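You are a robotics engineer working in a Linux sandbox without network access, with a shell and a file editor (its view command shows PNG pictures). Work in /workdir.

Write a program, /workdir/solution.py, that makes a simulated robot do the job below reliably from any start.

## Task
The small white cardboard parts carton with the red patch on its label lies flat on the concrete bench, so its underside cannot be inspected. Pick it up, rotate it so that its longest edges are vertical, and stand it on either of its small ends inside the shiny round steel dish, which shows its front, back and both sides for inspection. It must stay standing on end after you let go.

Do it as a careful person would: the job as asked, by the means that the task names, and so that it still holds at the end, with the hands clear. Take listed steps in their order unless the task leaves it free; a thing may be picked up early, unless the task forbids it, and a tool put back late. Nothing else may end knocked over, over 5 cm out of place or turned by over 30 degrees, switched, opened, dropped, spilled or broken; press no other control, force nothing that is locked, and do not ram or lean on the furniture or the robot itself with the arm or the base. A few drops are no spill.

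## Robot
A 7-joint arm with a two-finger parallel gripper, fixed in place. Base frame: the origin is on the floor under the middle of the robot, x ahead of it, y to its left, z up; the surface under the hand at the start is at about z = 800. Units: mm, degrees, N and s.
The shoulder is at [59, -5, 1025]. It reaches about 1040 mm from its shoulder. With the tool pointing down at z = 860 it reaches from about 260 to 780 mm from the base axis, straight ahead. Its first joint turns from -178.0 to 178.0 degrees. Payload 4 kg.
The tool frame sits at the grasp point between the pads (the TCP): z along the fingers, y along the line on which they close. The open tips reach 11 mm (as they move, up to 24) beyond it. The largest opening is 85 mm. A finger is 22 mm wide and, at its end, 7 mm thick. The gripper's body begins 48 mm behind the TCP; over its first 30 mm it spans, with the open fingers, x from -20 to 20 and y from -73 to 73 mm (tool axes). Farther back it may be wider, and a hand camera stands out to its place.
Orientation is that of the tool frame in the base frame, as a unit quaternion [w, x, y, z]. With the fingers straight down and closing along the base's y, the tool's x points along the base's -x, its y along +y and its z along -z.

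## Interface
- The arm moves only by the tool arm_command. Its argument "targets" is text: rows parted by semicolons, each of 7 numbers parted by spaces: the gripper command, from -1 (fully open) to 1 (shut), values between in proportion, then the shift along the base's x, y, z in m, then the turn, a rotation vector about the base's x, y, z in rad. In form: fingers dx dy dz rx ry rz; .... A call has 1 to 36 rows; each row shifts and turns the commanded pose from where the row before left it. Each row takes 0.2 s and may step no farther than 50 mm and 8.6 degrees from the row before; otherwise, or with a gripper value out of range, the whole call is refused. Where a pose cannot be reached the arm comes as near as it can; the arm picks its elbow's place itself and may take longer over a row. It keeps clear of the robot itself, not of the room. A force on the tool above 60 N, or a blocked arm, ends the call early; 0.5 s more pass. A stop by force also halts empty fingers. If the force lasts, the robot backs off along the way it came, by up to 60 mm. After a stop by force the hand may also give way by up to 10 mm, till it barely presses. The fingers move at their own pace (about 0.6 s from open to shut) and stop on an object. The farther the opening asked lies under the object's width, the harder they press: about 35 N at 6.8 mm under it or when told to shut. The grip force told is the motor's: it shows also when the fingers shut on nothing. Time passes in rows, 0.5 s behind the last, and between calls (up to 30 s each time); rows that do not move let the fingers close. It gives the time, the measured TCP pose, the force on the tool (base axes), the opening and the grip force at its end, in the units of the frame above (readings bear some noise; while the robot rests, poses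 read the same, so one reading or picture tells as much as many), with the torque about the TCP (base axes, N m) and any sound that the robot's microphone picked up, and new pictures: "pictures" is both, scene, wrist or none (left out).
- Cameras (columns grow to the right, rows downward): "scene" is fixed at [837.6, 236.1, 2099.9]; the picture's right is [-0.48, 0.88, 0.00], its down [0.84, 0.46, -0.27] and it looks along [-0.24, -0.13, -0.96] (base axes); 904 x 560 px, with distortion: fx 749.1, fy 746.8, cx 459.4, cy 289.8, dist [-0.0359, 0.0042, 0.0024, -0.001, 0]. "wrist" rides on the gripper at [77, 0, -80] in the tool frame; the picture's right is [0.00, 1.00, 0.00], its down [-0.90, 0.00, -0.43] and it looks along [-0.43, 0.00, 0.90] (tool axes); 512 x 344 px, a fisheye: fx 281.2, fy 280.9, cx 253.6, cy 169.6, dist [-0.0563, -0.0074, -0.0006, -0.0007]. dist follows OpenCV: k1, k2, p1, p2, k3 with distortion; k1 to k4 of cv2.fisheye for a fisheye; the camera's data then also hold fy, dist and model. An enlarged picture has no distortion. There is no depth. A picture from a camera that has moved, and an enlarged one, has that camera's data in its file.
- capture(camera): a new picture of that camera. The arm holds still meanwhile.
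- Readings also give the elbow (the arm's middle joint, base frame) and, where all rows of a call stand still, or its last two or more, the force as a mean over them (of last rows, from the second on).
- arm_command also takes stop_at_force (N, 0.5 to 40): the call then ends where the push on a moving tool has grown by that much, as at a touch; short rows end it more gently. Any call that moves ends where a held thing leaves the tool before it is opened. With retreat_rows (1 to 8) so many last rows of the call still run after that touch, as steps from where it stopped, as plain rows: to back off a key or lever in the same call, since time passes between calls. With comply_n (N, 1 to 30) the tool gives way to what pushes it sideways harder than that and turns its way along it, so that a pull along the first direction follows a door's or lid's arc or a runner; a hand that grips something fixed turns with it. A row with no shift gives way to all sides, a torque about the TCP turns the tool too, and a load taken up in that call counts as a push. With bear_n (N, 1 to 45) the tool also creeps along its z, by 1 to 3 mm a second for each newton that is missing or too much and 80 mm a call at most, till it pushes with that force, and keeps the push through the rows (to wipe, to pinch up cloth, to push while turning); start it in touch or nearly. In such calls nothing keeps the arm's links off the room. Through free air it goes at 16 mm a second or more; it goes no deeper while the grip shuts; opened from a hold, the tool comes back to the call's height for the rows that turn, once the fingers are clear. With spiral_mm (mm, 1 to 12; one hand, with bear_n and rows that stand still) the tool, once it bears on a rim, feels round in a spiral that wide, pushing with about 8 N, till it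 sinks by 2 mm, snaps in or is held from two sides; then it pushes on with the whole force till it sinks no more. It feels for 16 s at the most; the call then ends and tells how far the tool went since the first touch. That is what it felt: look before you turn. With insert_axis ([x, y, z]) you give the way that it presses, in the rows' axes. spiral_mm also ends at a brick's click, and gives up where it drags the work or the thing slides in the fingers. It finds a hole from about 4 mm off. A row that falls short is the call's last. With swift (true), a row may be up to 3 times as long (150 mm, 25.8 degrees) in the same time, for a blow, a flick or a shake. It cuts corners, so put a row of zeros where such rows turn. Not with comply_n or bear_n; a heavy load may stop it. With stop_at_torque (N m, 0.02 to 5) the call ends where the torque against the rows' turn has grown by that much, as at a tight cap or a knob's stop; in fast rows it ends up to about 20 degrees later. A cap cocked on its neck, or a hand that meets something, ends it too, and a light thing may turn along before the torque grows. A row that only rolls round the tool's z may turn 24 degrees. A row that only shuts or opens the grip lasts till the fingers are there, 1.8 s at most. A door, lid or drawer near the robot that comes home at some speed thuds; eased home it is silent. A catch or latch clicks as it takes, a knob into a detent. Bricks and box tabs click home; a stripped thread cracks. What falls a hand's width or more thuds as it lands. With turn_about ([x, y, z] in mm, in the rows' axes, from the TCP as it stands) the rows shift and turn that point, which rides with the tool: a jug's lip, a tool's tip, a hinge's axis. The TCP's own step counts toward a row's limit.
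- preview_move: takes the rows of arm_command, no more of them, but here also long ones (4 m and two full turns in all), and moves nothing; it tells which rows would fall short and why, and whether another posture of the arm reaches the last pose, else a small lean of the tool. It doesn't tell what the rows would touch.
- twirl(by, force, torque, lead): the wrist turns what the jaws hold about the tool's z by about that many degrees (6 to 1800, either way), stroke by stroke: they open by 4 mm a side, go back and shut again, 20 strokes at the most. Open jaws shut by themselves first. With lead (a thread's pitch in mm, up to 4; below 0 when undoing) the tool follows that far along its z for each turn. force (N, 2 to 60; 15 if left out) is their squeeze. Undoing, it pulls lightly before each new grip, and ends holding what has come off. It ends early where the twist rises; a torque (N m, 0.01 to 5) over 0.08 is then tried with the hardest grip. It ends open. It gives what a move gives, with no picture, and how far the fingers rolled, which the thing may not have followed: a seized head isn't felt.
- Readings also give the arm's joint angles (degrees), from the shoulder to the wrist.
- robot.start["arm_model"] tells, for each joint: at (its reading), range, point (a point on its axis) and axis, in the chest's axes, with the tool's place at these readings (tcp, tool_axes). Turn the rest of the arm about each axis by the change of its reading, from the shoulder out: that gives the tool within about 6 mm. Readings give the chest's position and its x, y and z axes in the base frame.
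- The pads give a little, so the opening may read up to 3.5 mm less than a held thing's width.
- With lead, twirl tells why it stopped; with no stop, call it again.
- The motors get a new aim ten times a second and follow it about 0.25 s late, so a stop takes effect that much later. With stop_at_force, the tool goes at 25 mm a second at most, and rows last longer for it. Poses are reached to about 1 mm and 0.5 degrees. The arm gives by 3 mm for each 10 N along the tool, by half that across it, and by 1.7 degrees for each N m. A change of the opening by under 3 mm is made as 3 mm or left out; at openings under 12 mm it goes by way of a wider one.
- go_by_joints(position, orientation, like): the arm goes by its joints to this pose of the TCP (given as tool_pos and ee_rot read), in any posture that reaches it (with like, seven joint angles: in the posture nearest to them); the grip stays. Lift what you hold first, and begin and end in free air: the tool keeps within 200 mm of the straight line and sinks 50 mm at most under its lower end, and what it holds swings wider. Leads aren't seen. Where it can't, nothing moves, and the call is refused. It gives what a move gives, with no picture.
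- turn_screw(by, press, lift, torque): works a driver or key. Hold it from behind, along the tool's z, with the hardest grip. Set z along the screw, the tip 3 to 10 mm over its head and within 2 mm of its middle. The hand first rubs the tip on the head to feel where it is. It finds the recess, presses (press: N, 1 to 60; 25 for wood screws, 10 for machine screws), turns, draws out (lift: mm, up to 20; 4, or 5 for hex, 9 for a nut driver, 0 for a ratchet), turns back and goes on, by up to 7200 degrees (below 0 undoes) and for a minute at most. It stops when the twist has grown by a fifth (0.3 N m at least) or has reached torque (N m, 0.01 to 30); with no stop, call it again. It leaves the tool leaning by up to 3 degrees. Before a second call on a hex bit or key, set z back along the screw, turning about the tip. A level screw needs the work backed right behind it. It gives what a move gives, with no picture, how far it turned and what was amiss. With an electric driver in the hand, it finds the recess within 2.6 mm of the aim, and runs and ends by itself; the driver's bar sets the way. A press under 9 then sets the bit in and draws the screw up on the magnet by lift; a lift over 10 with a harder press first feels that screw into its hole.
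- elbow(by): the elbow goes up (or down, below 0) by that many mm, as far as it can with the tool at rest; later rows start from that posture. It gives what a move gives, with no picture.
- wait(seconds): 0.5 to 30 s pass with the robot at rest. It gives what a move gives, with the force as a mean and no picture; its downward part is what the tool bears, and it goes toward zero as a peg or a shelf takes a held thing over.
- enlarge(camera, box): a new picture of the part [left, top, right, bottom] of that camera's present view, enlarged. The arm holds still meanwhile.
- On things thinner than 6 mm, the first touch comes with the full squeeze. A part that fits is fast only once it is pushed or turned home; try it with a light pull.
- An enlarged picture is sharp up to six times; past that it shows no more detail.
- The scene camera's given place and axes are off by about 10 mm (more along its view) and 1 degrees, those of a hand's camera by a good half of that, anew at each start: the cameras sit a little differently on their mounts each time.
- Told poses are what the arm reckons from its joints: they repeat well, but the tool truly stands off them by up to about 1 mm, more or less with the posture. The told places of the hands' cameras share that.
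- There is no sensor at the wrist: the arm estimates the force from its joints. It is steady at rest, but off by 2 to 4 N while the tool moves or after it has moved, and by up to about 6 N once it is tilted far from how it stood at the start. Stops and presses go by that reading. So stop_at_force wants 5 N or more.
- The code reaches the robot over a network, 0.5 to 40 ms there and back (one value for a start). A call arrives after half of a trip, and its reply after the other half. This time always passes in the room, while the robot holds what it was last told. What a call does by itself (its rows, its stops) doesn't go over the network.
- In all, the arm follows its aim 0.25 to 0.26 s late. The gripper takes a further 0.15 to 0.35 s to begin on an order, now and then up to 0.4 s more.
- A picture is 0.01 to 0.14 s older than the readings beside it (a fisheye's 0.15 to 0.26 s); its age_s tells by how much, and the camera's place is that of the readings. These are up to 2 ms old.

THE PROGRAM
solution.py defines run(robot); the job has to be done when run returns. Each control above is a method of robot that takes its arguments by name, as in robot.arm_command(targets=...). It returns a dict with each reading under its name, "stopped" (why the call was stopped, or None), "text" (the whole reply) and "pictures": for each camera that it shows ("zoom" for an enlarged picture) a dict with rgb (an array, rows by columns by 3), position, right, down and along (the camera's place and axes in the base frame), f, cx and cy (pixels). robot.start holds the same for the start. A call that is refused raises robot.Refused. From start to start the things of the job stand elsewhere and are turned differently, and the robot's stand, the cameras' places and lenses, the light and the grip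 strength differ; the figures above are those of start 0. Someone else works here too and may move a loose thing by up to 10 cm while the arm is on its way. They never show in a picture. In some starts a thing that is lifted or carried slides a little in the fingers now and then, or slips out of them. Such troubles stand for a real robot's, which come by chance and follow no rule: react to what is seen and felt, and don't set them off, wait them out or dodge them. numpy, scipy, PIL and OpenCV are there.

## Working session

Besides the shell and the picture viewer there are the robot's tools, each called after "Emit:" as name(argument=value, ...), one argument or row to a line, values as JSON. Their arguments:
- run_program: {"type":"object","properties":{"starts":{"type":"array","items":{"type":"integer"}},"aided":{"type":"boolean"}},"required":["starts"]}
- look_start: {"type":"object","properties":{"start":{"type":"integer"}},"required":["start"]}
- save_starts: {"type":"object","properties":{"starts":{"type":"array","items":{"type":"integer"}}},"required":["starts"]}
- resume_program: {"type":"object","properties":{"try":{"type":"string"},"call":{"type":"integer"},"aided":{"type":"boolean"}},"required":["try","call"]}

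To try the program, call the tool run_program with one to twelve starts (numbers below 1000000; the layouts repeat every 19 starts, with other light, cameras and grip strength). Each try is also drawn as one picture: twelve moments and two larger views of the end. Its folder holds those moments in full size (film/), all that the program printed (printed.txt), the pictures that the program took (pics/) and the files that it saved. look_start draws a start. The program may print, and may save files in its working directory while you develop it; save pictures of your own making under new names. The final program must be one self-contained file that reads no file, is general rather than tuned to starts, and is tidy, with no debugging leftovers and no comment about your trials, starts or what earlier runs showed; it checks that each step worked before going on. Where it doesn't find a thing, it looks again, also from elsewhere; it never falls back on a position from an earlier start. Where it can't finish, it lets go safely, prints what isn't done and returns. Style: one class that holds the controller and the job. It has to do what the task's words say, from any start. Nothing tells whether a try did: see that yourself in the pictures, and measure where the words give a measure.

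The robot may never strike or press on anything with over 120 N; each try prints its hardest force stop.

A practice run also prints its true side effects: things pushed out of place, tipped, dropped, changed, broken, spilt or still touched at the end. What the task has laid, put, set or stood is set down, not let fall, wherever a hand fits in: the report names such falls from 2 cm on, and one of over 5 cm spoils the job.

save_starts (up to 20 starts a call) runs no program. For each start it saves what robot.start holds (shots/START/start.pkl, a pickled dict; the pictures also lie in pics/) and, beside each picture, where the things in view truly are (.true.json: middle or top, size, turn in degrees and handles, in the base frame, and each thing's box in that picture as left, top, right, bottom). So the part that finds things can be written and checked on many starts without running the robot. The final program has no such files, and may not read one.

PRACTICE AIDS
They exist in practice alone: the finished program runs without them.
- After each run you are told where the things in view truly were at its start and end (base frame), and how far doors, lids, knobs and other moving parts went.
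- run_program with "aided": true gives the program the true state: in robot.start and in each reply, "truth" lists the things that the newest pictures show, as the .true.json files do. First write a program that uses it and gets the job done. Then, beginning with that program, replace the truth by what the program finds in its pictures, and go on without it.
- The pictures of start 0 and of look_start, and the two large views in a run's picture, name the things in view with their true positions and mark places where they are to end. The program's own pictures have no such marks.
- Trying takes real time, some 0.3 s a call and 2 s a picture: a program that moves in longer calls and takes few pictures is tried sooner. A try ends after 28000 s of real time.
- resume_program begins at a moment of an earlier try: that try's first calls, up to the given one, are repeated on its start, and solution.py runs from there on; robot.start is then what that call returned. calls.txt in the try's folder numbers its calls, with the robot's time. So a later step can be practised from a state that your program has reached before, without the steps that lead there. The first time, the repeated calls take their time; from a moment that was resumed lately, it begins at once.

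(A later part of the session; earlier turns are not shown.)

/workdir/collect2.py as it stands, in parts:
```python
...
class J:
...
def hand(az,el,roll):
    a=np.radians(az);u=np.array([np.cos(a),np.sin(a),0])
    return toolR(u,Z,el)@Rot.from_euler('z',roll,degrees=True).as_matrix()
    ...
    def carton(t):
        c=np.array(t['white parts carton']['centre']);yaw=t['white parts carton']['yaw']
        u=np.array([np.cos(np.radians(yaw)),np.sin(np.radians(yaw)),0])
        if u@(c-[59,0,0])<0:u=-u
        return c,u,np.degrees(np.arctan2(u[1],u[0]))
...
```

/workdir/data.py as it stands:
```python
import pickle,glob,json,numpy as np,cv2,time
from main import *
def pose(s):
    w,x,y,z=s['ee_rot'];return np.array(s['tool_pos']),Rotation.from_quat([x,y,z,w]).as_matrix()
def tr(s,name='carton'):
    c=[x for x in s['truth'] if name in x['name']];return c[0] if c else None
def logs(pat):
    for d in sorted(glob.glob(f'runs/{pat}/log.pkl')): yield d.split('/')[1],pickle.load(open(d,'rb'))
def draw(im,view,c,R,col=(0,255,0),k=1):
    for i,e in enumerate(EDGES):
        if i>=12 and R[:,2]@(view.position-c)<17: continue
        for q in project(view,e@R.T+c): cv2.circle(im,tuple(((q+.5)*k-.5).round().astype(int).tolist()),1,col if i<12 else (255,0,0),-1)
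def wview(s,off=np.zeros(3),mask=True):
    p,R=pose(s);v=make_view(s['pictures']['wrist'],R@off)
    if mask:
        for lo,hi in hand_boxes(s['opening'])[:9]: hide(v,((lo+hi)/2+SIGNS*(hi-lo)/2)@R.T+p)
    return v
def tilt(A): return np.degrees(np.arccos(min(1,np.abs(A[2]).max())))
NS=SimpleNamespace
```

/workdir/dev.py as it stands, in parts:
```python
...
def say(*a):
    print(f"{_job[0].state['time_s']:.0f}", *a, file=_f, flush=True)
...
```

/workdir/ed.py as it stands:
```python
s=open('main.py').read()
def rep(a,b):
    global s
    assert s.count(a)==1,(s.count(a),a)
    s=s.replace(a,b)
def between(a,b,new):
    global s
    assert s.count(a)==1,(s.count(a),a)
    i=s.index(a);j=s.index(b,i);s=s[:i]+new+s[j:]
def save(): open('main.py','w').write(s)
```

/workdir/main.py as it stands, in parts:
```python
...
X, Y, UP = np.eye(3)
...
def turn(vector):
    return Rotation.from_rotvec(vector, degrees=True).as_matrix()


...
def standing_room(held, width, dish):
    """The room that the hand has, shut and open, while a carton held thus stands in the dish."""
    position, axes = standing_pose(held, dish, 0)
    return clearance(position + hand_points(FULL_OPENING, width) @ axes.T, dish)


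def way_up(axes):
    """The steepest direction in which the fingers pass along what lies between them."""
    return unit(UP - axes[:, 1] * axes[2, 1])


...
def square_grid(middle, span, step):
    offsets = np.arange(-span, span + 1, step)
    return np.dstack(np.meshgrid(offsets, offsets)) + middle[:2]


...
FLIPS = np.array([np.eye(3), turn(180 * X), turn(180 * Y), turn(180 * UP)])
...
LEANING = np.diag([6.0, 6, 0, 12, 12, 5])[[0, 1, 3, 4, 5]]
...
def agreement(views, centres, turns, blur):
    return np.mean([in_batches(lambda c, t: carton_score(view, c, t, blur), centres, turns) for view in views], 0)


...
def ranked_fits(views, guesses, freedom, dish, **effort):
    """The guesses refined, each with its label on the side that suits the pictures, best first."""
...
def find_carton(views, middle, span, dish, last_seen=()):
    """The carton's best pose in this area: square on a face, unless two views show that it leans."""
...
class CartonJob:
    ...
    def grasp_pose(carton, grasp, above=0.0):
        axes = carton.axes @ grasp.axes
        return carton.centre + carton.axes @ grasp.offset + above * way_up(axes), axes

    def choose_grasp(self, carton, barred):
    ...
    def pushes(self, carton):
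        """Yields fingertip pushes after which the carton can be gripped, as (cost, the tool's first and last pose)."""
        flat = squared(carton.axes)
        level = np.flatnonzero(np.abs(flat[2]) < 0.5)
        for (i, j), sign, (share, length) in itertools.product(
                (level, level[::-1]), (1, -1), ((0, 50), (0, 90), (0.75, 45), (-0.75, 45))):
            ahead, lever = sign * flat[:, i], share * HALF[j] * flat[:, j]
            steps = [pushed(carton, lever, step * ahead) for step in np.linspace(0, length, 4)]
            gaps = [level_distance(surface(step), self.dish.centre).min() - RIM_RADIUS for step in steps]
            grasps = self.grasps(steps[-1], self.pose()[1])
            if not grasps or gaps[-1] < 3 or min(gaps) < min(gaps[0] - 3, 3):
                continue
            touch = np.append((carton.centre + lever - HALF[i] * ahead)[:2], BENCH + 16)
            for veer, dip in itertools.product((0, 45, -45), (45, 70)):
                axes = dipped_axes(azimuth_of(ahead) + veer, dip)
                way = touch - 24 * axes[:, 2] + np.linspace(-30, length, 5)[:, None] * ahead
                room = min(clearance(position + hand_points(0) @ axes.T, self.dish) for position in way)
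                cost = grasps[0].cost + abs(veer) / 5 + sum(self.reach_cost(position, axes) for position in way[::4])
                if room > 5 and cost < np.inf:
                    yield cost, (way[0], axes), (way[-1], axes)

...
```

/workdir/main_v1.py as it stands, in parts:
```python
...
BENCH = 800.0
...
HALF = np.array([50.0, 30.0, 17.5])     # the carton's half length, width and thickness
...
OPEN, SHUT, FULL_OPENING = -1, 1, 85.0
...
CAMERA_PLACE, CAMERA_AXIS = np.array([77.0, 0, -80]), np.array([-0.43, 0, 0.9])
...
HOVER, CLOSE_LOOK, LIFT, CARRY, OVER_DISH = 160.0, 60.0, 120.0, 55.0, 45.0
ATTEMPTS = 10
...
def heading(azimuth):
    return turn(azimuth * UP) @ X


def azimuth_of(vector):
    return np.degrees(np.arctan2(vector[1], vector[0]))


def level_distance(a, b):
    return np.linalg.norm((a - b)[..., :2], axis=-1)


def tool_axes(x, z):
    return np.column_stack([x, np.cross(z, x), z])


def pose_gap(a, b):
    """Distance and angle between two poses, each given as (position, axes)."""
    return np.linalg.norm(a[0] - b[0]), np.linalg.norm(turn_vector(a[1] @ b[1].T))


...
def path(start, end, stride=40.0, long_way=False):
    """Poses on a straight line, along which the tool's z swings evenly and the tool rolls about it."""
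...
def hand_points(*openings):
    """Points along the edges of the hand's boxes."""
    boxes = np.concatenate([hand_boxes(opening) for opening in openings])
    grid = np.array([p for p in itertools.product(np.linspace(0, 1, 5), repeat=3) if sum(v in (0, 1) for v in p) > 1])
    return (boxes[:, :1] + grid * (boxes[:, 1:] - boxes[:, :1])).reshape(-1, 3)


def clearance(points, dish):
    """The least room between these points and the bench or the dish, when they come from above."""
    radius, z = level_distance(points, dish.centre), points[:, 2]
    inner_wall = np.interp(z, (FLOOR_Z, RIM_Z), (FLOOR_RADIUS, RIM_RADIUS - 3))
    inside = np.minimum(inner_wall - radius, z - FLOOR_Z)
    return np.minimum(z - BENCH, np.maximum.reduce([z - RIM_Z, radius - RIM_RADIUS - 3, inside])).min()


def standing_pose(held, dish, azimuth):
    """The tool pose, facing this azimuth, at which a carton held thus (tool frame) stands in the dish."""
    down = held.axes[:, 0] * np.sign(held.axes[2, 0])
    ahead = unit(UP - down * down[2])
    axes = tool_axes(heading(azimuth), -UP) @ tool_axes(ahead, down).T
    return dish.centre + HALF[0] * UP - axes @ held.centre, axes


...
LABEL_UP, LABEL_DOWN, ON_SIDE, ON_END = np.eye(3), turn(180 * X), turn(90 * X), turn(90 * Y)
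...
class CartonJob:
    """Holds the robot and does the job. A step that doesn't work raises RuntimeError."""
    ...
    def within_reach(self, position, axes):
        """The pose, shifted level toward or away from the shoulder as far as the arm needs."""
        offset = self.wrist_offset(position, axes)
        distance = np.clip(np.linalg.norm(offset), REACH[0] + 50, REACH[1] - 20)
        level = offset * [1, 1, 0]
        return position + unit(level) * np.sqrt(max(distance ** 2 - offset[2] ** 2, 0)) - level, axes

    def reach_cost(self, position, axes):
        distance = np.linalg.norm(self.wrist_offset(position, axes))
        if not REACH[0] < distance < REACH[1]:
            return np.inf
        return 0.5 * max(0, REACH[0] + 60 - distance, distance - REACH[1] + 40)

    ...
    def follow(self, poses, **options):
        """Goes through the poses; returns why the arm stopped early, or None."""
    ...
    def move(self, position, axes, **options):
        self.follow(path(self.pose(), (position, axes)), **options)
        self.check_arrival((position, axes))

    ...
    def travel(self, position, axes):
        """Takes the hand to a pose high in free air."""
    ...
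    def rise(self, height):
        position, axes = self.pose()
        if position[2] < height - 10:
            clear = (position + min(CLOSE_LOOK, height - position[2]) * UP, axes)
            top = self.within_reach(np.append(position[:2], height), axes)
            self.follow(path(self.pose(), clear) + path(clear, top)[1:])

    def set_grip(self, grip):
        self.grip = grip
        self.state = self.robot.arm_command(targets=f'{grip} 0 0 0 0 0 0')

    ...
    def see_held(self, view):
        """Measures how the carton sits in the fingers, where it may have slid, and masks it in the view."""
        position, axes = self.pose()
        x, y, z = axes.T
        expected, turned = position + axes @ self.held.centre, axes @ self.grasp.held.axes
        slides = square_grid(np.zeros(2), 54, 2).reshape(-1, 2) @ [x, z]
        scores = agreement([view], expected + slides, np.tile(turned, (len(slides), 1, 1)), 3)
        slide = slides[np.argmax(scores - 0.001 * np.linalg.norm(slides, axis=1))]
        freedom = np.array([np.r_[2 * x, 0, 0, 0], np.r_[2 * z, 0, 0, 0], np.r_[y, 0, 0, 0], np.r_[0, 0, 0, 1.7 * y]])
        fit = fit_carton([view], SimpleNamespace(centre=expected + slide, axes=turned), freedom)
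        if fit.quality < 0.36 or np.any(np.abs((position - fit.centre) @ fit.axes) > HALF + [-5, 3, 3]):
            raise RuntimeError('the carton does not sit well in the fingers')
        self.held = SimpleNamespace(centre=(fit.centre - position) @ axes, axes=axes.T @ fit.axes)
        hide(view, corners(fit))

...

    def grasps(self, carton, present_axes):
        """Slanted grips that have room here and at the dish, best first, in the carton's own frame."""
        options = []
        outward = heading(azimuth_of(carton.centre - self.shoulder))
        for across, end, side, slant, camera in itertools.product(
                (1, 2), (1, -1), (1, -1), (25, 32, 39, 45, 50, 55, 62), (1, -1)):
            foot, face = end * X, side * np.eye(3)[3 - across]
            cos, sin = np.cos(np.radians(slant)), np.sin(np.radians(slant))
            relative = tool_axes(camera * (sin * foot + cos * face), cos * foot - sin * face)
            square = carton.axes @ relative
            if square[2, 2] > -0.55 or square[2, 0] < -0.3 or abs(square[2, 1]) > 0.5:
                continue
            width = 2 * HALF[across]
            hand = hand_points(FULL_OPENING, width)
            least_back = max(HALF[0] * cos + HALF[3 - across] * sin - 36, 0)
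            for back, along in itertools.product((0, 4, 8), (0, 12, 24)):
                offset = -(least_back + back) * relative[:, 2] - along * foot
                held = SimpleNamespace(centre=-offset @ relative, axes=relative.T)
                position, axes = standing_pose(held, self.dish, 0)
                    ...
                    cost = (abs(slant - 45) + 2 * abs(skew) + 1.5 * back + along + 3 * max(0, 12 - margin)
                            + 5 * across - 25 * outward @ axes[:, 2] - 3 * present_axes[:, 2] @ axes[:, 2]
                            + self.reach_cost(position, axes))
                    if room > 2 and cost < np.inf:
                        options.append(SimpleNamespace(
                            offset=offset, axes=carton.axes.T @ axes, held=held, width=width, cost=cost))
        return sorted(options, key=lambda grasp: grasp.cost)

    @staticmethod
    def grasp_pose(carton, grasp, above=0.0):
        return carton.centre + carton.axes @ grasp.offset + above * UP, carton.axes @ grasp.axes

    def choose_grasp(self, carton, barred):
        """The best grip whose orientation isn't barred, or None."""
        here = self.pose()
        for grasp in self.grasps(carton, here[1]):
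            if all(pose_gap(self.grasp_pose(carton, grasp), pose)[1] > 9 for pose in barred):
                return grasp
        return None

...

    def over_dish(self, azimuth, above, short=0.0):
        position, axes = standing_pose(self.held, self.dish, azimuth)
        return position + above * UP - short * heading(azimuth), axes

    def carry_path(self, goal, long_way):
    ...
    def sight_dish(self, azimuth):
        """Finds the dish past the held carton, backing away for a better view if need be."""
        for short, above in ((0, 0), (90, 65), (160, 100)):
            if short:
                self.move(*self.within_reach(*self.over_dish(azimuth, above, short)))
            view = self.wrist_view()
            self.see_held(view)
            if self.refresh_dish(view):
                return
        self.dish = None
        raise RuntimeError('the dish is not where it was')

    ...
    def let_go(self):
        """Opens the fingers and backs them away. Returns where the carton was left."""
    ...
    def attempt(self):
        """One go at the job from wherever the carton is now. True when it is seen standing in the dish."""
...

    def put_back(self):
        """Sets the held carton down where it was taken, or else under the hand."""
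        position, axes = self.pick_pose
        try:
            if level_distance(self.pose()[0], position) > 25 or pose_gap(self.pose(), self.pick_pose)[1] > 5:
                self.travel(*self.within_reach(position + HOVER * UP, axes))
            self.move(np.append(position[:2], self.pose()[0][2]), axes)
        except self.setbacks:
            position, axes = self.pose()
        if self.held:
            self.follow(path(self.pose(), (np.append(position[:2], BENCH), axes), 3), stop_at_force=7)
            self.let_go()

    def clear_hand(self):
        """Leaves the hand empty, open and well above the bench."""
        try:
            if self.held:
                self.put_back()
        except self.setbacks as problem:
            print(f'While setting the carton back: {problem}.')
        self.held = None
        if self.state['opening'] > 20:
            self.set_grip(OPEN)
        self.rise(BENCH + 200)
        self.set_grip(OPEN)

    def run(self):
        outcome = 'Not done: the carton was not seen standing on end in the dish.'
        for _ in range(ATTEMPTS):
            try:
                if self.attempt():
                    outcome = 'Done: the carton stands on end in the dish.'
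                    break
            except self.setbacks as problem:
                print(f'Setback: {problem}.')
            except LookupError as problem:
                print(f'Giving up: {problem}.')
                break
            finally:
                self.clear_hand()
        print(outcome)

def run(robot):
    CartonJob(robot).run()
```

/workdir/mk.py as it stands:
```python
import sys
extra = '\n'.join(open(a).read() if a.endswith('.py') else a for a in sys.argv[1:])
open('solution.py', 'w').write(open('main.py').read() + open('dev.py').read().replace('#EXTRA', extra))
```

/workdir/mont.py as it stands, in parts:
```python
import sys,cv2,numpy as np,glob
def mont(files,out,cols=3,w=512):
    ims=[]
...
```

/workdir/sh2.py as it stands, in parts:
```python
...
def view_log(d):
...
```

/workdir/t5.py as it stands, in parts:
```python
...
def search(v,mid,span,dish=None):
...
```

Emit:
run_program(
  starts=[327,331,332,333,334,335,336,337,338,339,340,341],
  aided=true,
)

```text
start 327: the program ran to its end; ended at 902 s after 337 calls; force stops 0; side effects: none; picture: runs/017_start327/film.png
truly, at the start (base frame, mm): white parts carton middle [759.0, 219.0, 817.0], turned 60.0 degrees; parts dish top [893.0, -50.0, 814.0], turned -90.0 degrees
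truly, at the end (base frame, mm): white parts carton middle [892.0, -51.0, 864.0], turned -60.0 degrees; parts dish top [894.0, -51.0, 814.0], turned -90.0 degrees; steel parts dish middle [894.0, -51.0, 821.0], turned -90.0 degrees; petrol bottle middle [982.0, 229.0, 843.0], turned 149.0 degrees; scouring pad middle [1170.0, -120.0, 805.0]; paint brush middle [1130.0, -260.0, 808.0], turned 5.0 degrees
Setback: the carton is not in the fingers.
Setback: the carton is not in the fingers.
Setback: the carton does not sit well in the fingers.
Setback: the carton does not sit well in the fingers.
Setback: the carton is not in the fingers.
Setback: the dish is not where it was.
Done: the carton stands on end in the dish.

start 331: the program ran to its end; ended at 91 s after 52 calls; force stops 0; side effects: none; picture: runs/017_start331/film.png
truly, at the start (base frame, mm): white parts carton middle [689.0, 80.0, 817.0], turned -176.0 degrees; parts dish top [748.0, -262.0, 814.0], turned 84.0 degrees
truly, at the end (base frame, mm): white parts carton middle [744.0, -262.0, 864.0], turned -101.0 degrees; steel parts dish middle [748.0, -262.0, 821.0], turned 84.0 degrees
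Setback: the carton is not in the fingers.
Done: the carton stands on end in the dish.

start 332: the program ran to its end; ended at 111 s after 54 calls; force stops 0; side effects: none; picture: runs/017_start332/film.png
truly, at the start (base frame, mm): white parts carton middle [660.0, 13.0, 817.0], turned 141.0 degrees; parts dish top [641.0, -272.0, 814.0], turned -93.0 degrees
truly, at the end (base frame, mm): white parts carton middle [641.0, -270.0, 864.0], turned -81.0 degrees; parts dish top [641.0, -273.0, 814.0], turned -95.0 degrees; steel parts dish middle [641.0, -273.0, 821.0], turned -95.0 degrees
Setback: the carton is not in the fingers.
Done: the carton stands on end in the dish.

start 333: the program ran to its end; ended at 75 s after 44 calls; force stops 0; side effects: none; picture: runs/017_start333/film.png
truly, at the start (base frame, mm): white parts carton middle [662.0, 51.0, 817.0], turned 151.0 degrees; parts dish top [662.0, -313.0, 814.0], turned 20.0 degrees
truly, at the end (base frame, mm): white parts carton middle [660.0, -316.0, 864.0], turned -135.0 degrees; parts dish top [662.0, -313.0, 814.0], turned 20.0 degrees; steel parts dish middle [662.0, -313.0, 821.0], turned 20.0 degrees
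Setback: the carton is not in the fingers.
Done: the carton stands on end in the dish.

start 334: the program ran to its end; ended at 98 s after 62 calls; force stops 0; side effects: none; picture: runs/017_start334/film.png
truly, at the start (base frame, mm): white parts carton middle [648.0, 232.0, 817.0], turned 94.0 degrees; parts dish top [585.0, -136.0, 814.0], turned 70.0 degrees; steel parts dish middle [585.0, -136.0, 821.0], turned 70.0 degrees
truly, at the end (base frame, mm): white parts carton middle [588.0, -132.0, 864.0], turned -75.0 degrees; parts dish top [585.0, -136.0, 814.0], turned 70.0 degrees; steel parts dish middle [585.0, -136.0, 821.0], turned 70.0 degrees
Setback: the carton is not in the fingers.
Done: the carton stands on end in the dish.

start 335: the program ran to its end; ended at 65 s after 44 calls; force stops 0; side effects: none; picture: runs/017_start335/film.png
truly, at the start (base frame, mm): white parts carton middle [724.0, 136.0, 817.0], turned -57.0 degrees; parts dish top [819.0, -65.0, 814.0], turned -91.0 degrees
truly, at the end (base frame, mm): white parts carton middle [818.0, -66.0, 864.0], turned -65.0 degrees; parts dish top [819.0, -65.0, 814.0], turned -91.0 degrees; steel parts dish middle [819.0, -65.0, 821.0], turned -91.0 degrees; petrol bottle middle [932.0, 179.0, 843.0], turned 149.0 degrees; scouring pad middle [1120.0, -170.0, 805.0]; paint brush middle [1080.0, -310.0, 808.0], turned 5.0 degrees
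Setback: the carton is not in the fingers.
Done: the carton stands on end in the dish.

start 336: the program ran to its end; ended at 79 s after 48 calls; force stops 0; side effects: none; picture: runs/017_start336/film.png
truly, at the start (base frame, mm): white parts carton middle [791.0, 327.0, 817.0], turned -39.0 degrees; parts dish top [704.0, -276.0, 814.0], turned 93.0 degrees; steel parts dish middle [704.0, -276.0, 821.0], turned 93.0 degrees
truly, at the end (base frame, mm): white parts carton middle [700.0, -277.0, 864.0], turned 85.0 degrees; parts dish top [704.0, -276.0, 814.0], turned 93.0 degrees; steel parts dish middle [704.0, -276.0, 821.0], turned 93.0 degrees
Setback: the carton is not in the fingers.
Done: the carton stands on end in the dish.

start 337: the program ran to its end; ended at 79 s after 42 calls; force stops 0; side effects: none; picture: runs/017_start337/film.png
truly, at the start (base frame, mm): white parts carton middle [580.0, 154.0, 817.0], turned 75.0 degrees; parts dish top [768.0, -181.0, 814.0], turned 170.0 degrees; steel parts dish middle [768.0, -181.0, 821.0], turned 170.0 degrees
truly, at the end (base frame, mm): white parts carton middle [764.0, -182.0, 864.0], turned 0.0 degrees; parts dish top [768.0, -181.0, 814.0], turned 170.0 degrees; steel parts dish middle [768.0, -181.0, 821.0], turned 170.0 degrees; paint brush middle [1030.0, -260.0, 808.0], turned 5.0 degrees; scouring pad middle [1070.0, -120.0, 805.0]
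Setback: the carton is not in the fingers.
Done: the carton stands on end in the dish.

start 338: the program ran to its end; ended at 90 s after 50 calls; force stops 0; side effects: none; picture: runs/017_start338/film.png
truly, at the start (base frame, mm): white parts carton middle [461.0, 218.0, 817.0], turned 55.0 degrees; parts dish top [754.0, -233.0, 814.0], turned 31.0 degrees
truly, at the end (base frame, mm): white parts carton middle [758.0, -230.0, 864.0], turned 48.0 degrees; steel parts dish middle [754.0, -233.0, 821.0], turned 31.0 degrees; paint brush middle [1030.0, -260.0, 808.0], turned 5.0 degrees; scouring pad middle [1070.0, -120.0, 805.0]
Setback: the carton is not in the fingers.
Done: the carton stands on end in the dish.

start 339: the program ran to its end; ended at 101 s after 51 calls; force stops 0; side effects: none; picture: runs/017_start339/film.png
truly, at the start (base frame, mm): white parts carton middle [504.0, 266.0, 817.0], turned 163.0 degrees; parts dish top [694.0, 73.0, 814.0], turned 126.0 degrees; steel parts dish middle [694.0, 73.0, 821.0], turned 126.0 degrees
truly, at the end (base frame, mm): white parts carton middle [696.0, 77.0, 864.0], turned -13.0 degrees; steel parts dish middle [694.0, 73.0, 821.0], turned 127.0 degrees; petrol bottle middle [932.0, 229.0, 843.0], turned 149.0 degrees
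Setback: the carton is not in the fingers.
Done: the carton stands on end in the dish.

start 340: the program ran to its end; ended at 180 s after 72 calls; force stops 0; side effects: none; picture: runs/017_start340/film.png
truly, at the start (base frame, mm): white parts carton middle [665.0, 100.0, 817.0], turned -136.0 degrees; parts dish top [677.0, -68.0, 814.0], turned 154.0 degrees
truly, at the end (base frame, mm): white parts carton middle [677.0, -70.0, 864.0], turned -20.0 degrees; parts dish top [677.0, -68.0, 814.0], turned 154.0 degrees; steel parts dish middle [677.0, -68.0, 821.0], turned 154.0 degrees
Setback: the carton is not in the fingers.
Done: the carton stands on end in the dish.

start 341: the program ran to its end; ended at 87 s after 57 calls; force stops 0; side effects: none; picture: runs/017_start341/film.png
truly, at the start (base frame, mm): white parts carton middle [623.0, 139.0, 817.0], turned -52.0 degrees; parts dish top [859.0, -33.0, 814.0], turned 102.0 degrees
truly, at the end (base frame, mm): white parts carton middle [856.0, -34.0, 864.0], turned -85.0 degrees; parts dish top [859.0, -33.0, 814.0], turned 102.0 degrees; steel parts dish middle [859.0, -33.0, 821.0], turned 102.0 degrees; petrol bottle middle [932.0, 229.0, 843.0], turned 149.0 degrees; scouring pad middle [1120.0, -120.0, 805.0]; paint brush middle [1080.0, -260.0, 808.0], turned 5.0 degrees
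Setback: the carton is not in the fingers.
Done: the carton stands on end in the dish.
```

```bash
cd /workdir && sed -n '/HARN/,$p' runs/017_start327/dev.txt | grep -v -E "swing|find (S|W|WW) |dish [WS].*q0.[6-9]" | sed 's/the force on the tool changed by as much/F/; s/stopped in//' | cut -c1-92
```

```text
30 HARNESS DROP 0.65 [761.  23. 938.] dish [884. -47. 814.] ir/runs/017_start327
30 SETBACK the carton is not in the fingers
50 dish W [890. -48.] q0.59 [-3.  2.]
54 dish W [893. -52.] q0.46 [-0. -2.]
64 confirm [801, 20, 839] q0.59 tilt28 up2 err[0, -1, 0] moved 0.9 0.0
69 confirm [801, 20, 839] q0.60 tilt28 up2 err[0, -1, 0] moved 0.6 0.0
71 grip 60.2 31.9 cost 3 el 34 az -38 skew 0 [ 44.  68.  51.  82.  19.  16. -86.]
72 STOP  row 3: the held thing left the tool; the commande [799.4, 21.4, 919.8] [0.1, 1.5, -
72 SETBACK the carton is not in the fingers
103 find WWW [507, -21, 818] q0.22 tilt0 up2 err[-314, -23, -34]
119 dish W [892. -50.] q0.57 [-1.  0.]
123 dish W [889. -46.] q0.52 [-4.  4.]
133 dish W [895. -50.] q0.50 [2. 0.]
133 find WWW [853, -28, 859] q0.32 tilt35 up2 err[32, -30, 7]
151 dish W [893. -51.] q0.58 [ 0. -1.]
154 dish W [896. -53.] q0.47 [ 3. -3.]
165 dish W [892. -48.] q0.48 [-1.  2.]
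165 find WWW [821, 1, 852] q0.67 tilt29 up0 err[0, -1, 0]
180 dish W [895. -53.] q0.50 [ 2. -3.]
183 dish W [894. -54.] q0.57 [ 1. -4.]
194 confirm [821, 0, 852] q0.54 tilt29 up0 err[0, -2, 0] moved 0.4 0.4
200 confirm [821, 0, 852] q0.35 tilt29 up0 err[0, -2, 0] moved 0.6 0.2
202 grip 60.2 31.9 cost -0 el 69 az -35 skew 0 [ 14.  62.  25.  44. -10.  60. -35.]
204 see_held [795, 19, 924] q0.49 tilt29 up0 err[-25, 17, 13] moved 1.2 0.0
204 SETBACK the carton does not sit well in the fingers
210 STOP  row 23: F  [819.1, 4.3, 860.5] [-0.6, 0.7, 2.7] 60.2
210 let go; foot z 800.0 [-0.6, 0.7, 2.7]
226 dish W [897. -52.] q0.52 [ 4. -2.]
229 dish W [896. -53.] q0.51 [ 3. -3.]
239 find WWW [900, -66, 852] q0.28 tilt10 up1 err[78, -69, 0]
274 find WWW [501, -64, 818] q0.33 tilt0 up2 err[-321, -67, -34]
303 find WWW [514, -16, 818] q0.27 tilt0 up2 err[-308, -19, -34]
315 dish W [897. -51.] q0.58 [ 4. -1.]
318 dish W [895. -52.] q0.56 [ 2. -2.]
327 dish W [894. -50.] q0.54 [1. 0.]
327 find WWW [787, -133, 830] q0.24 tilt0 up1 err[-35, -136, -22]
357 dish W [892. -50.] q0.58 [-1.  0.]
360 dish W [896. -52.] q0.47 [ 3. -2.]
369 dish W [895. -51.] q0.52 [ 2. -1.]
369 find WWW [822, 2, 852] q0.66 tilt30 up0 err[0, -1, 0]
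383 dish W [895. -53.] q0.54 [ 2. -3.]
386 dish W [893. -54.] q0.55 [ 0. -4.]
396 confirm [822, 2, 852] q0.54 tilt30 up0 err[0, -1, 0] moved 0.6 0.8
401 confirm [822, 3, 852] q0.35 tilt30 up0 err[0, 0, 0] moved 1.0 0.3
403 grip 60.2 31.5 cost 1 el 70 az -35 skew 0 [ 11.  62.  18.  42.  -4.  62. -37.]
405 see_held [790, 23, 908] q0.49 tilt30 up0 err[-32, 20, -2] moved 3.9 0.8
405 SETBACK the carton does not sit well in the fingers
410 STOP  row 22: F  [818.6, 3.7, 861.1] [-1.0, 2.5, 1.0] 60.2
410 let go; foot z 800.3 [-1.0, 2.5, 1.0]
426 dish W [897. -52.] q0.51 [ 4. -2.]
430 dish W [895. -53.] q0.51 [ 2. -3.]
439 dish W [893. -49.] q0.59 [0. 1.]
439 find WWW [901, -67, 853] q0.28 tilt10 up1 err[80, -69, 1]
473 find WWW [501, -67, 818] q0.34 tilt0 up2 err[-320, -69, -34]
505 find WWW [514, 111, 818] q0.31 tilt0 up2 err[-307, 109, -34]
525 dish W [894. -52.] q0.56 [ 1. -2.]
535 dish W [895. -51.] q0.57 [ 2. -1.]
535 find WWW [789, -132, 830] q0.26 tilt0 up1 err[-32, -134, -22]
564 dish W [896. -52.] q0.56 [ 3. -2.]
567 dish W [890. -46.] q0.49 [-3.  4.]
577 dish W [895. -49.] q0.51 [2. 1.]
577 find WWW [815, 6, 842] q0.35 tilt33 up2 err[-6, 4, -10]
603 dish W [894. -49.] q0.58 [1. 1.]
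607 dish W [896. -52.] q0.47 [ 3. -2.]
617 dish W [895. -50.] q0.51 [ 2. -0.]
617 find WWW [821, 2, 852] q0.63 tilt31 up0 err[0, 0, 0]
632 dish W [895. -54.] q0.53 [ 2. -4.]
637 dish W [893. -54.] q0.56 [ 0. -4.]
647 confirm [822, 1, 852] q0.54 tilt31 up0 err[1, -1, 0] moved 0.4 0.6
652 confirm [821, 2, 852] q0.42 tilt31 up0 err[0, 0, 0] moved 1.1 0.7
654 grip 60.2 32.0 cost 2 el 71 az -36 skew 0 [ 10.  63.  15.  40.  -2.  64. -38.]
656 STOP  row 3: the held thing left the tool; the commande [819.1, 2.3, 918.1] [-1.3, -1.0,
656 SETBACK the carton is not in the fingers
668 dish W [897. -53.] q0.56 [ 4. -2.]
673 dish W [894. -50.] q0.56 [1. 1.]
683 dish W [895. -52.] q0.52 [ 2. -1.]
683 find WWW [821, 5, 849] q0.57 tilt41 up0 err[1, 0, 0]
700 dish W [895. -53.] q0.52 [ 2. -2.]
702 dish W [894. -54.] q0.57 [ 1. -3.]
712 confirm [821, 4, 849] q0.60 tilt41 up0 err[1, -1, 0] moved 0.6 0.2
717 confirm [820, 4, 849] q0.50 tilt41 up0 err[0, -1, 0] moved 0.7 0.5
719 grip 60.2 31.6 cost 24 el 69 az -33 skew 0 [  9.  60.  10.  45.   5.  58. -40.]
721 see_held [820, 5, 908] q0.54 tilt42 up0 err[0, -1, -1] moved 1.4 0.9
724 carried az 25 [-44.  66. -55.  80.  19.   1.  38.]
724 see_held [862, -66, 919] q0.64 tilt0 up0 err[0, 1, 0] moved 0.2 0.9
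724 dish W [988. -72.] q0.26 False
726 see_held [811, -85, 929] q0.66 tilt0 up0 err[1, 1, 0] moved 0.2 0.9
726 dish W [941. -59.] q0.24 False
728 see_held [745, -112, 964] q0.65 tilt0 up0 err[1, 0, 0] moved 0.3 0.9
728 dish W [898. -50.] q0.44 False
728 SETBACK the dish is not where it was
748 STOP  row 18: F  [817.8, 6.7, 868.4] [-0.7, 0.2, 0.9] 60.2
748 let go; foot z 807.4 [-0.7, 0.2, 0.9]
754 dish S [842.  39.] q0.50 False
768 dish W [897. -52.] q0.54 [ 4. -1.]
785 dish W [893. -48.] q0.53 False
789 dish W [891. -48.] q0.47 False
807 dish W [895. -53.] q0.52 [ 2. -2.]
810 dish W [895. -54.] q0.58 [ 2. -3.]
828 dish W [892. -47.] q0.58 False
839 dish W [896. -53.] q0.53 [ 3. -2.]
842 dish W [894. -54.] q0.58 [ 1. -3.]
861 dish W [893. -48.] q0.54 False
865 dish W [891. -49.] q0.48 False
875 confirm [820, 6, 849] q0.67 tilt41 up0 err[0, 0, 0] moved 0.6 0.8
880 confirm [820, 6, 849] q0.54 tilt41 up0 err[0, 0, 0] moved 0.2 0.2
882 grip 60.2 31.9 cost 23 el 75 az -33 skew 0 [ -7.  73. -59.  30.  66.  81. 127.]
883 see_held [808, 5, 908] q0.56 tilt40 up0 err[0, 0, -1] moved 0.9 0.4
886 carried az 25 [-46.  75. -78.  74.  80.  29. 171.]
887 see_held [861, -62, 919] q0.56 tilt1 up0 err[1, 0, 0] moved 0.5 0.8
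889 see_held [892, -51, 909] q0.55 tilt1 up0 err[1, 1, -1] moved 0.7 2.1
895 STOP  row 22: F  [881.2, -55.8, 870.1] [-1.8, -1.0, 0.4] 60.2
895 let go; foot z 813.7 [-1.8, -1.0, 0.4]
899 left_standing [891, -51, 864] q0.57 tilt0 up0 err[-1, 0, 0] moved 1.1 0.7
902 END
```

```bash
cd /workdir && python sh2.py 3 512 017_start327:200,204,165,724,728,154
```

```text
(no output)
```

View /workdir/pics/m.png

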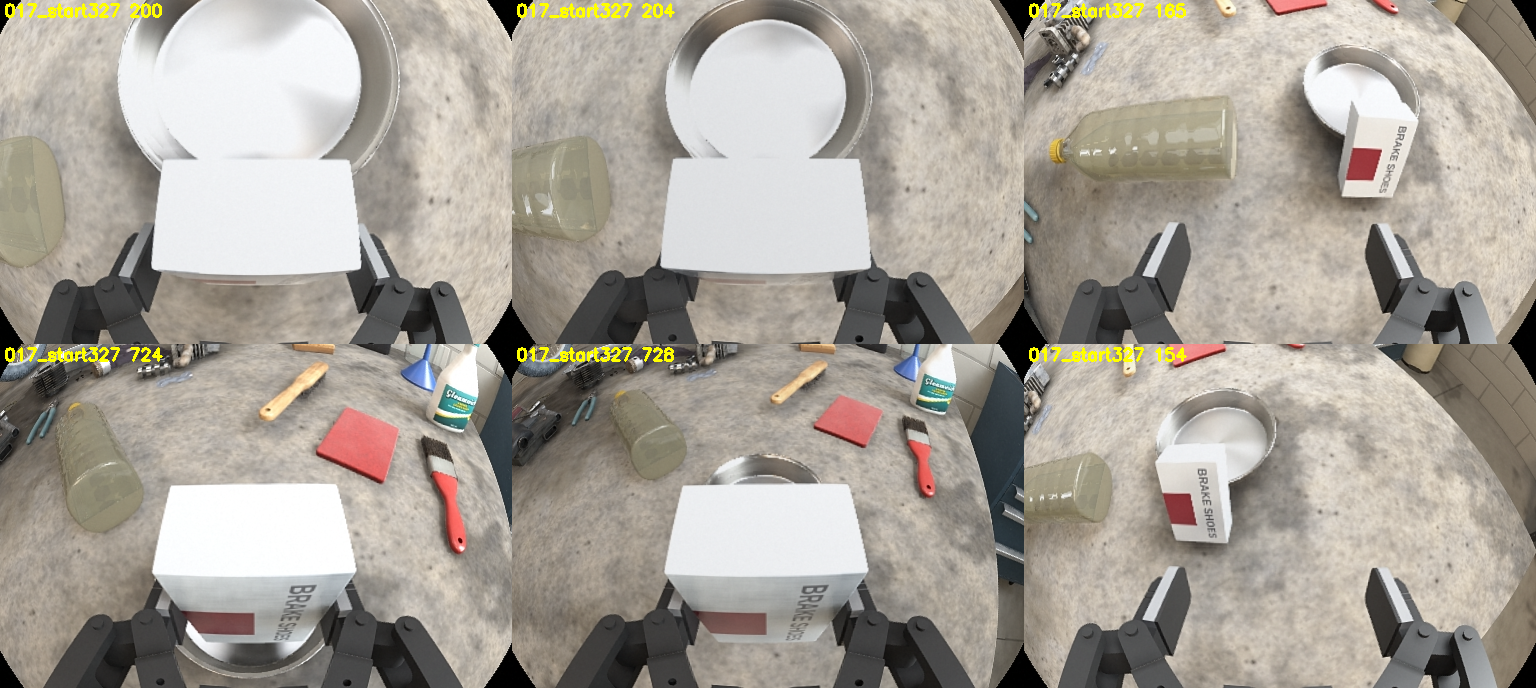

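```bash
cd /workdir && cat > t12.py <<'EOF'
from data import *
from sh2 import view_log
def case(d,tfind,tgrip,ts):
    V=[(s,v) for s,v,cam in view_log(d) if cam=='wrist']
    at=lambda t:min(V,key=lambda x:abs(x[0]['time_s']-t))
    dish=NS(centre=np.array([t for s,v in V if (t:=tr(s,'parts dish')) and 'top' in t][0]['top'],float))
    c=find_carton([at(t)[1] for t in tfind],np.array(tr(at(tgrip)[0])['centre']),170,dish)
    p,R=pose(at(tgrip)[0]);hc=(c.centre-p)@R*[1,0,1];ha=R.T@c.axes
    print(d,'found',(c.centre-tr(at(tgrip)[0])['centre']).round(),round(c.quality,2))
    for t in ts:
        s,v=at(t);p,R=pose(s);x,y,z=R.T;e=p+R@hc
        sl=square_grid(np.zeros(2),54,2).reshape(-1,2)@[x,z]
        sc=agreement([v],e+sl,np.tile(R@ha,(len(sl),1,1)),3);n=np.linalg.norm(sl,axis=1)
        print(' ',t,'true slide',round(np.linalg.norm(e-tr(s)['centre'])),'near best',sc[n<6].max().round(2),[(k,round(np.linalg.norm(e+sl[i]-tr(s)['centre'])),sc[i].round(2)) for k in (.001,.002,.004) for i in [np.argmax(sc-k*n)]])
case('017_start327',[151,154,165],200,[204])
case('017_start327',[357,360,369],401,[405])
L=pickle.load(open('runs/009_start13/log.pkl','rb'));print([(round(s['time_s']),round(s['opening'])) for c,s in L if 130<s['time_s']<180])
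EOF
python t12.py
```

```text
017_start327 found [ 32. -29.   7.] 0.31
  204 true slide 44 near best 0.33 [(0.001, 47, np.float64(0.33)), (0.002, 47, np.float64(0.33)), (0.004, 47, np.float64(0.33))]
017_start327 found [ 67. -58. -12.] 0.28
  405 true slide 89 near best 0.2 [(0.001, 138, np.float64(0.37)), (0.002, 138, np.float64(0.37)), (0.004, 74, np.float64(0.27))]
[(142, 85), (155, 85), (161, 85), (165, 85), (168, 60), (170, 60), (172, 60), (174, 60), (175, 60), (177, 60), (179, 60), (180, 60)]
```

```bash
cd /workdir && python - <<'EOF'
s=open('t12.py').read()
s=s.replace("    p,R=pose(at(tgrip)[0]);hc","""    if '327' in d:
        g=[NS(centre=np.array(tr(at(tgrip)[0])['centre']),axes=turn(-35*UP)@turn(-60*Y)@F) for F in FLIPS]
        c=ranked_fits([at(t)[1] for t in tfind],g,LEANING/2,dish)[0]
    p,R=pose(at(tgrip)[0]);hc""")
s=s[:s.index("L=pickle")]+"case('009_start13',[155,161],165,[168,170,172])\n"
s=s.replace("sc[i].round(2)","float(sc[i].round(2))")
open('t12.py','w').write(s)
EOF
python t12.py
```

```text
017_start327 found [ 0. -2.  0.] 0.67
  204 true slide 2 near best 0.38 [(0.001, 33, 0.5), (0.002, 33, 0.5), (0.004, 2, 0.38)]
017_start327 found [ 0. -1.  0.] 0.67
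  405 true slide 2 near best 0.39 [(0.001, 47, 0.5), (0.002, 33, 0.48), (0.004, 2, 0.39)]
009_start13 found [1. 1. 0.] 0.5
  168 true slide 48 near best 0.33 [(0.001, 35, 0.41), (0.002, 35, 0.41), (0.004, 35, 0.41)]
  170 true slide 48 near best 0.32 [(0.001, 26, 0.43), (0.002, 26, 0.43), (0.004, 26, 0.43)]
  172 true slide 48 near best 0.35 [(0.001, 21, 0.4), (0.002, 44, 0.36), (0.004, 44, 0.36)]
```

```bash
cd /workdir && python - <<'EOF'
from ed import *
rep('square[2, 2] > -0.55','square[2, 2] > -0.45')
rep('scores - 0.001 * np.linalg.norm(slides, axis=1)','scores - 0.002 * np.linalg.norm(slides, axis=1)')
between('    def grasps(self, carton, present_axes):','    @staticmethod\n    def grasp_pose','''    def grasps(self, carton):
        """The grips that have room and are in reach here and also have room at the dish, best first."""
        options = []
        outward, present = heading(azimuth_of(carton.centre - self.shoulder)), self.pose()[1][:, 2]
        for held, width, penalty in slanted_grips():
            square = carton.axes @ held.axes.T
            if square[2, 2] > -0.45 or square[2, 0] < -0.3 or abs(square[2, 1]) > 0.72:
                continue
            if standing_room(held, width, self.dish) < 10:
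                continue
            position = carton.centre - square @ held.centre
            for skew in (0, 10, -10, 20, -20):
                axes = turn(skew * UP) @ square
                points = position + hand_points(FULL_OPENING, width) @ axes.T
                rooms = [clearance(points + step * way_up(axes), self.dish) for step in (0, 10, 25)]
                cost = (penalty + 2 * abs(skew) + 3 * max(0, 12 - min(rooms[1:])) + 30 * abs(axes[2, 1])
                        - (25 * outward + 3 * present) @ axes[:, 2] + self.reach_cost(position, axes))
                if min(rooms) > 2 and cost < np.inf:
                    options.append(SimpleNamespace(held=held, width=width, axes=carton.axes.T @ axes, cost=cost))
        return sorted(options, key=lambda grasp: grasp.cost)

''')
rep('''        axes = carton.axes @ grasp.axes
        return carton.centre + carton.axes @ grasp.offset + above * way_up(axes), axes
''','''        axes = carton.axes @ grasp.axes
        return carton.centre - carton.axes @ (grasp.held.centre @ grasp.held.axes) + above * way_up(axes), axes
''')
rep('''        here = self.pose()
        for grasp in self.grasps(carton, here[1]):''','''        for grasp in self.grasps(carton):''')
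rep('self.grasps(steps[-1], self.pose()[1])','self.grasps(steps[-1])')
rep('''def standing_pose(held, dish, azimuth):''','''def slanted_grips():
    """Yields the ways to hold the carton, as its pose in the tool frame, its width and a penalty."""
    for across, end, side, slant, camera, back, along in itertools.product(
            (1, 2), (1, -1), (1, -1), (25, 32, 39, 45, 50, 55, 62), (1, -1), (0, 4, 8), (0, 12, 24)):
        third = 3 - across
        foot, face = end * X, side * np.eye(3)[third]
        cos, sin = np.cos(np.radians(slant)), np.sin(np.radians(slant))
        tool = tool_axes(camera * (sin * foot + cos * face), cos * foot - sin * face)
        throat = 36 if across == 1 else 24      # free depth behind the TCP, less when the fingers are close
        centre = (HALF[0] * cos + HALF[third] * sin - throat + back) * UP + along * foot @ tool
        eye_over_face = tool @ (CAMERA_PLACE - centre) @ face - HALF[third]
        penalty = abs(slant - 45) + 1.5 * back + along + 5 * across + 1.5 * max(0, 25 - eye_over_face)
        yield SimpleNamespace(centre=centre, axes=tool.T), 2 * HALF[across], penalty


def standing_pose(held, dish, azimuth):''')
rep('''    def over_dish(self, azimuth, above, short=0.0):
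        position, axes = standing_pose(self.held, self.dish, azimuth)
        return position + above * UP - short * heading(azimuth), axes
''','''    def over_dish(self, azimuth, above, short=0.0, aside=0.0):
        position, axes = standing_pose(self.held, self.dish, azimuth)
        return position + turn(azimuth * UP) @ [-short, aside, above], axes
''')
rep('''        """Finds the dish past the held carton, backing away for a better view if need be."""
        for short, above in ((0, 0), (90, 65), (160, 100)):
            if short:
                self.move(*self.within_reach(*self.over_dish(azimuth, above, short)))
''','''        """Finds the dish past the held carton, stepping back or aside for a better view if need be."""
        for step in (None, (65, 90, 0), (100, 160, 0), (100, 110, 120), (100, 110, -120)):
            if step:
                self.follow(path(self.pose(), self.within_reach(*self.over_dish(azimuth, *step))))
''')
between('    def put_back(self):','def run(robot):','''    def put_back(self):
        """Sets the held carton down where it was taken, or else under the hand."""
        position, axes = self.pick_pose
        try:
            if level_distance(self.pose()[0], position) > 25 or pose_gap(self.pose(), self.pick_pose)[1] > 5:
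                self.travel(*self.within_reach(position + HOVER * UP, axes))
            self.move(np.append(position[:2], self.pose()[0][2]), axes)
        except self.setbacks:
            position, axes = self.pose()
        if self.held:
            self.follow(path(self.pose(), (np.append(position[:2], BENCH), axes), 3), stop_at_force=7)
            self.let_go()

    def clear_hand(self):
        """Leaves the hand empty, open and well above the bench."""
        try:
            if self.held:
                self.put_back()
        except self.setbacks as problem:
            print(f'While setting the carton back: {problem}.')
        self.held = None
        if self.state['opening'] > 20:
            self.set_grip(OPEN)
        self.rise(BENCH + 200)
        self.set_grip(OPEN)

    def run(self):
        outcome = 'Not done: the carton was not seen standing on end in the dish.'
        for _ in range(ATTEMPTS):
            try:
                if self.attempt():
                    outcome = 'Done: the carton stands on end in the dish.'
                    break
            except self.setbacks as problem:
                print(f'Setback: {problem}.')
            except LookupError as problem:
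                print(f'Giving up: {problem}.')
                break
            finally:
                self.clear_hand()
        print(outcome)


''')
save()
EOF
cat > t13.py <<'EOF'
from data import *
import main_v1
st=pickle.load(open('shots/13/start.pkl','rb'))
job=CartonJob(NS(start=st,Refused=Exception));job.dish=NS(centre=np.array([704.,-276,814]))
old=main_v1.CartonJob(NS(start=st,Refused=Exception));old.dish=job.dish
for c,A in [((650,100,817.5),turn(30*UP)),((791,327,817.5),turn(-39*UP)),((845,339,817.5),turn(-50*UP)),((650,100,830),turn(30*UP)@ON_SIDE),((650,100,850),turn(30*UP)@ON_END),((704,-276,864),ON_END),((704,-276,831.5),turn(0*UP))]:
    car=NS(centre=np.array(c,float),axes=A)
    for j,g in ((old,old.grasps(car,old.pose()[1])),(job,job.grasps(car))):
        if g: p,R=j.grasp_pose(car,g[0]);print(len(g),round(g[0].cost),g[0].width,(p-c).round(1),R[:,2].round(2),g[0].held.centre.round(1),end=' || ')
        else: print('none',end=' || ')
    print()
t=time.time();job.grasps(car);print(time.time()-t)
print(min(h.centre@h.axes@h.axes[2] for h,w,p in slanted_grips()))
EOF
python t13.py
```

```text
180 -14 60.0 [-7.2 -4.1  8.3] [ 0.61  0.35 -0.71] [ 0.   0.  11.7] || 225 -14 60.0 [-7.2 -4.1  8.3] [ 0.61  0.35 -0.71] [ 0.   0.  11.7] || 
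73 17 60.0 [-6.4  5.2  8.3] [ 0.62 -0.34 -0.71] [ 0.   0.  11.7] || 99 17 60.0 [-6.4  5.2  8.3] [ 0.62 -0.34 -0.71] [ 0.   0.  11.7] || 
none || none || 
225 -9 35.0 [-12.6  -7.3  14.5] [ 0.61  0.35 -0.71] [ 0.   0.  20.6] || 270 -9 35.0 [-19.9 -11.5  23. ] [ 0.61  0.35 -0.71] [ 0.   0.  32.6] || 
712 -14 60.0 [-7.2 -4.1  8.3] [ 0.61  0.35 -0.71] [-0.   0.  11.7] || 814 8 60.0 [-2.2 -1.3  1.4] [ 0.76  0.44 -0.47] [0.  0.  2.9] || 
510 -13 60.0 [-8.3  0.   8.3] [ 0.71  0.   -0.71] [-0.   0.  11.7] || 587 8 60.0 [-2.6  0.   1.4] [ 0.88  0.   -0.47] [0.  0.  2.9] || 
31 5 60.0 [-14.   0.  14.] [ 0.71  0.   -0.71] [ 0.   0.  19.7] || 31 5 60.0 [-14.   0.  14.] [ 0.71  0.   -0.71] [ 0.   0.  19.7] || 
0.13646578788757324
2.9251610143257665
```

```bash
cd /workdir && cat > h_more.py <<'EOF'
import os, re, sys
START = int(re.search(r'start(\d+)', os.getcwd()).group(1))
_Dev = Dev
class Dev(_Dev):
    once = True
    def left_standing(self, c):
        r = super().left_standing(c)
        if START % 2 and self.once:
            self.once = self.set_in_dish = False; say('HARN regrip'); return False
        return r
    def carry_to_dish(self):
        if START % 2 == 0 and self.once:
            self.once = False
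            self.dish.centre = self.dish.centre + 95 * heading(START * 67); say('HARN dish', self.dish.centre.round())
        return super().carry_to_dish()
EOF
python mk.py h_more.py
```

```text
(no output)
```

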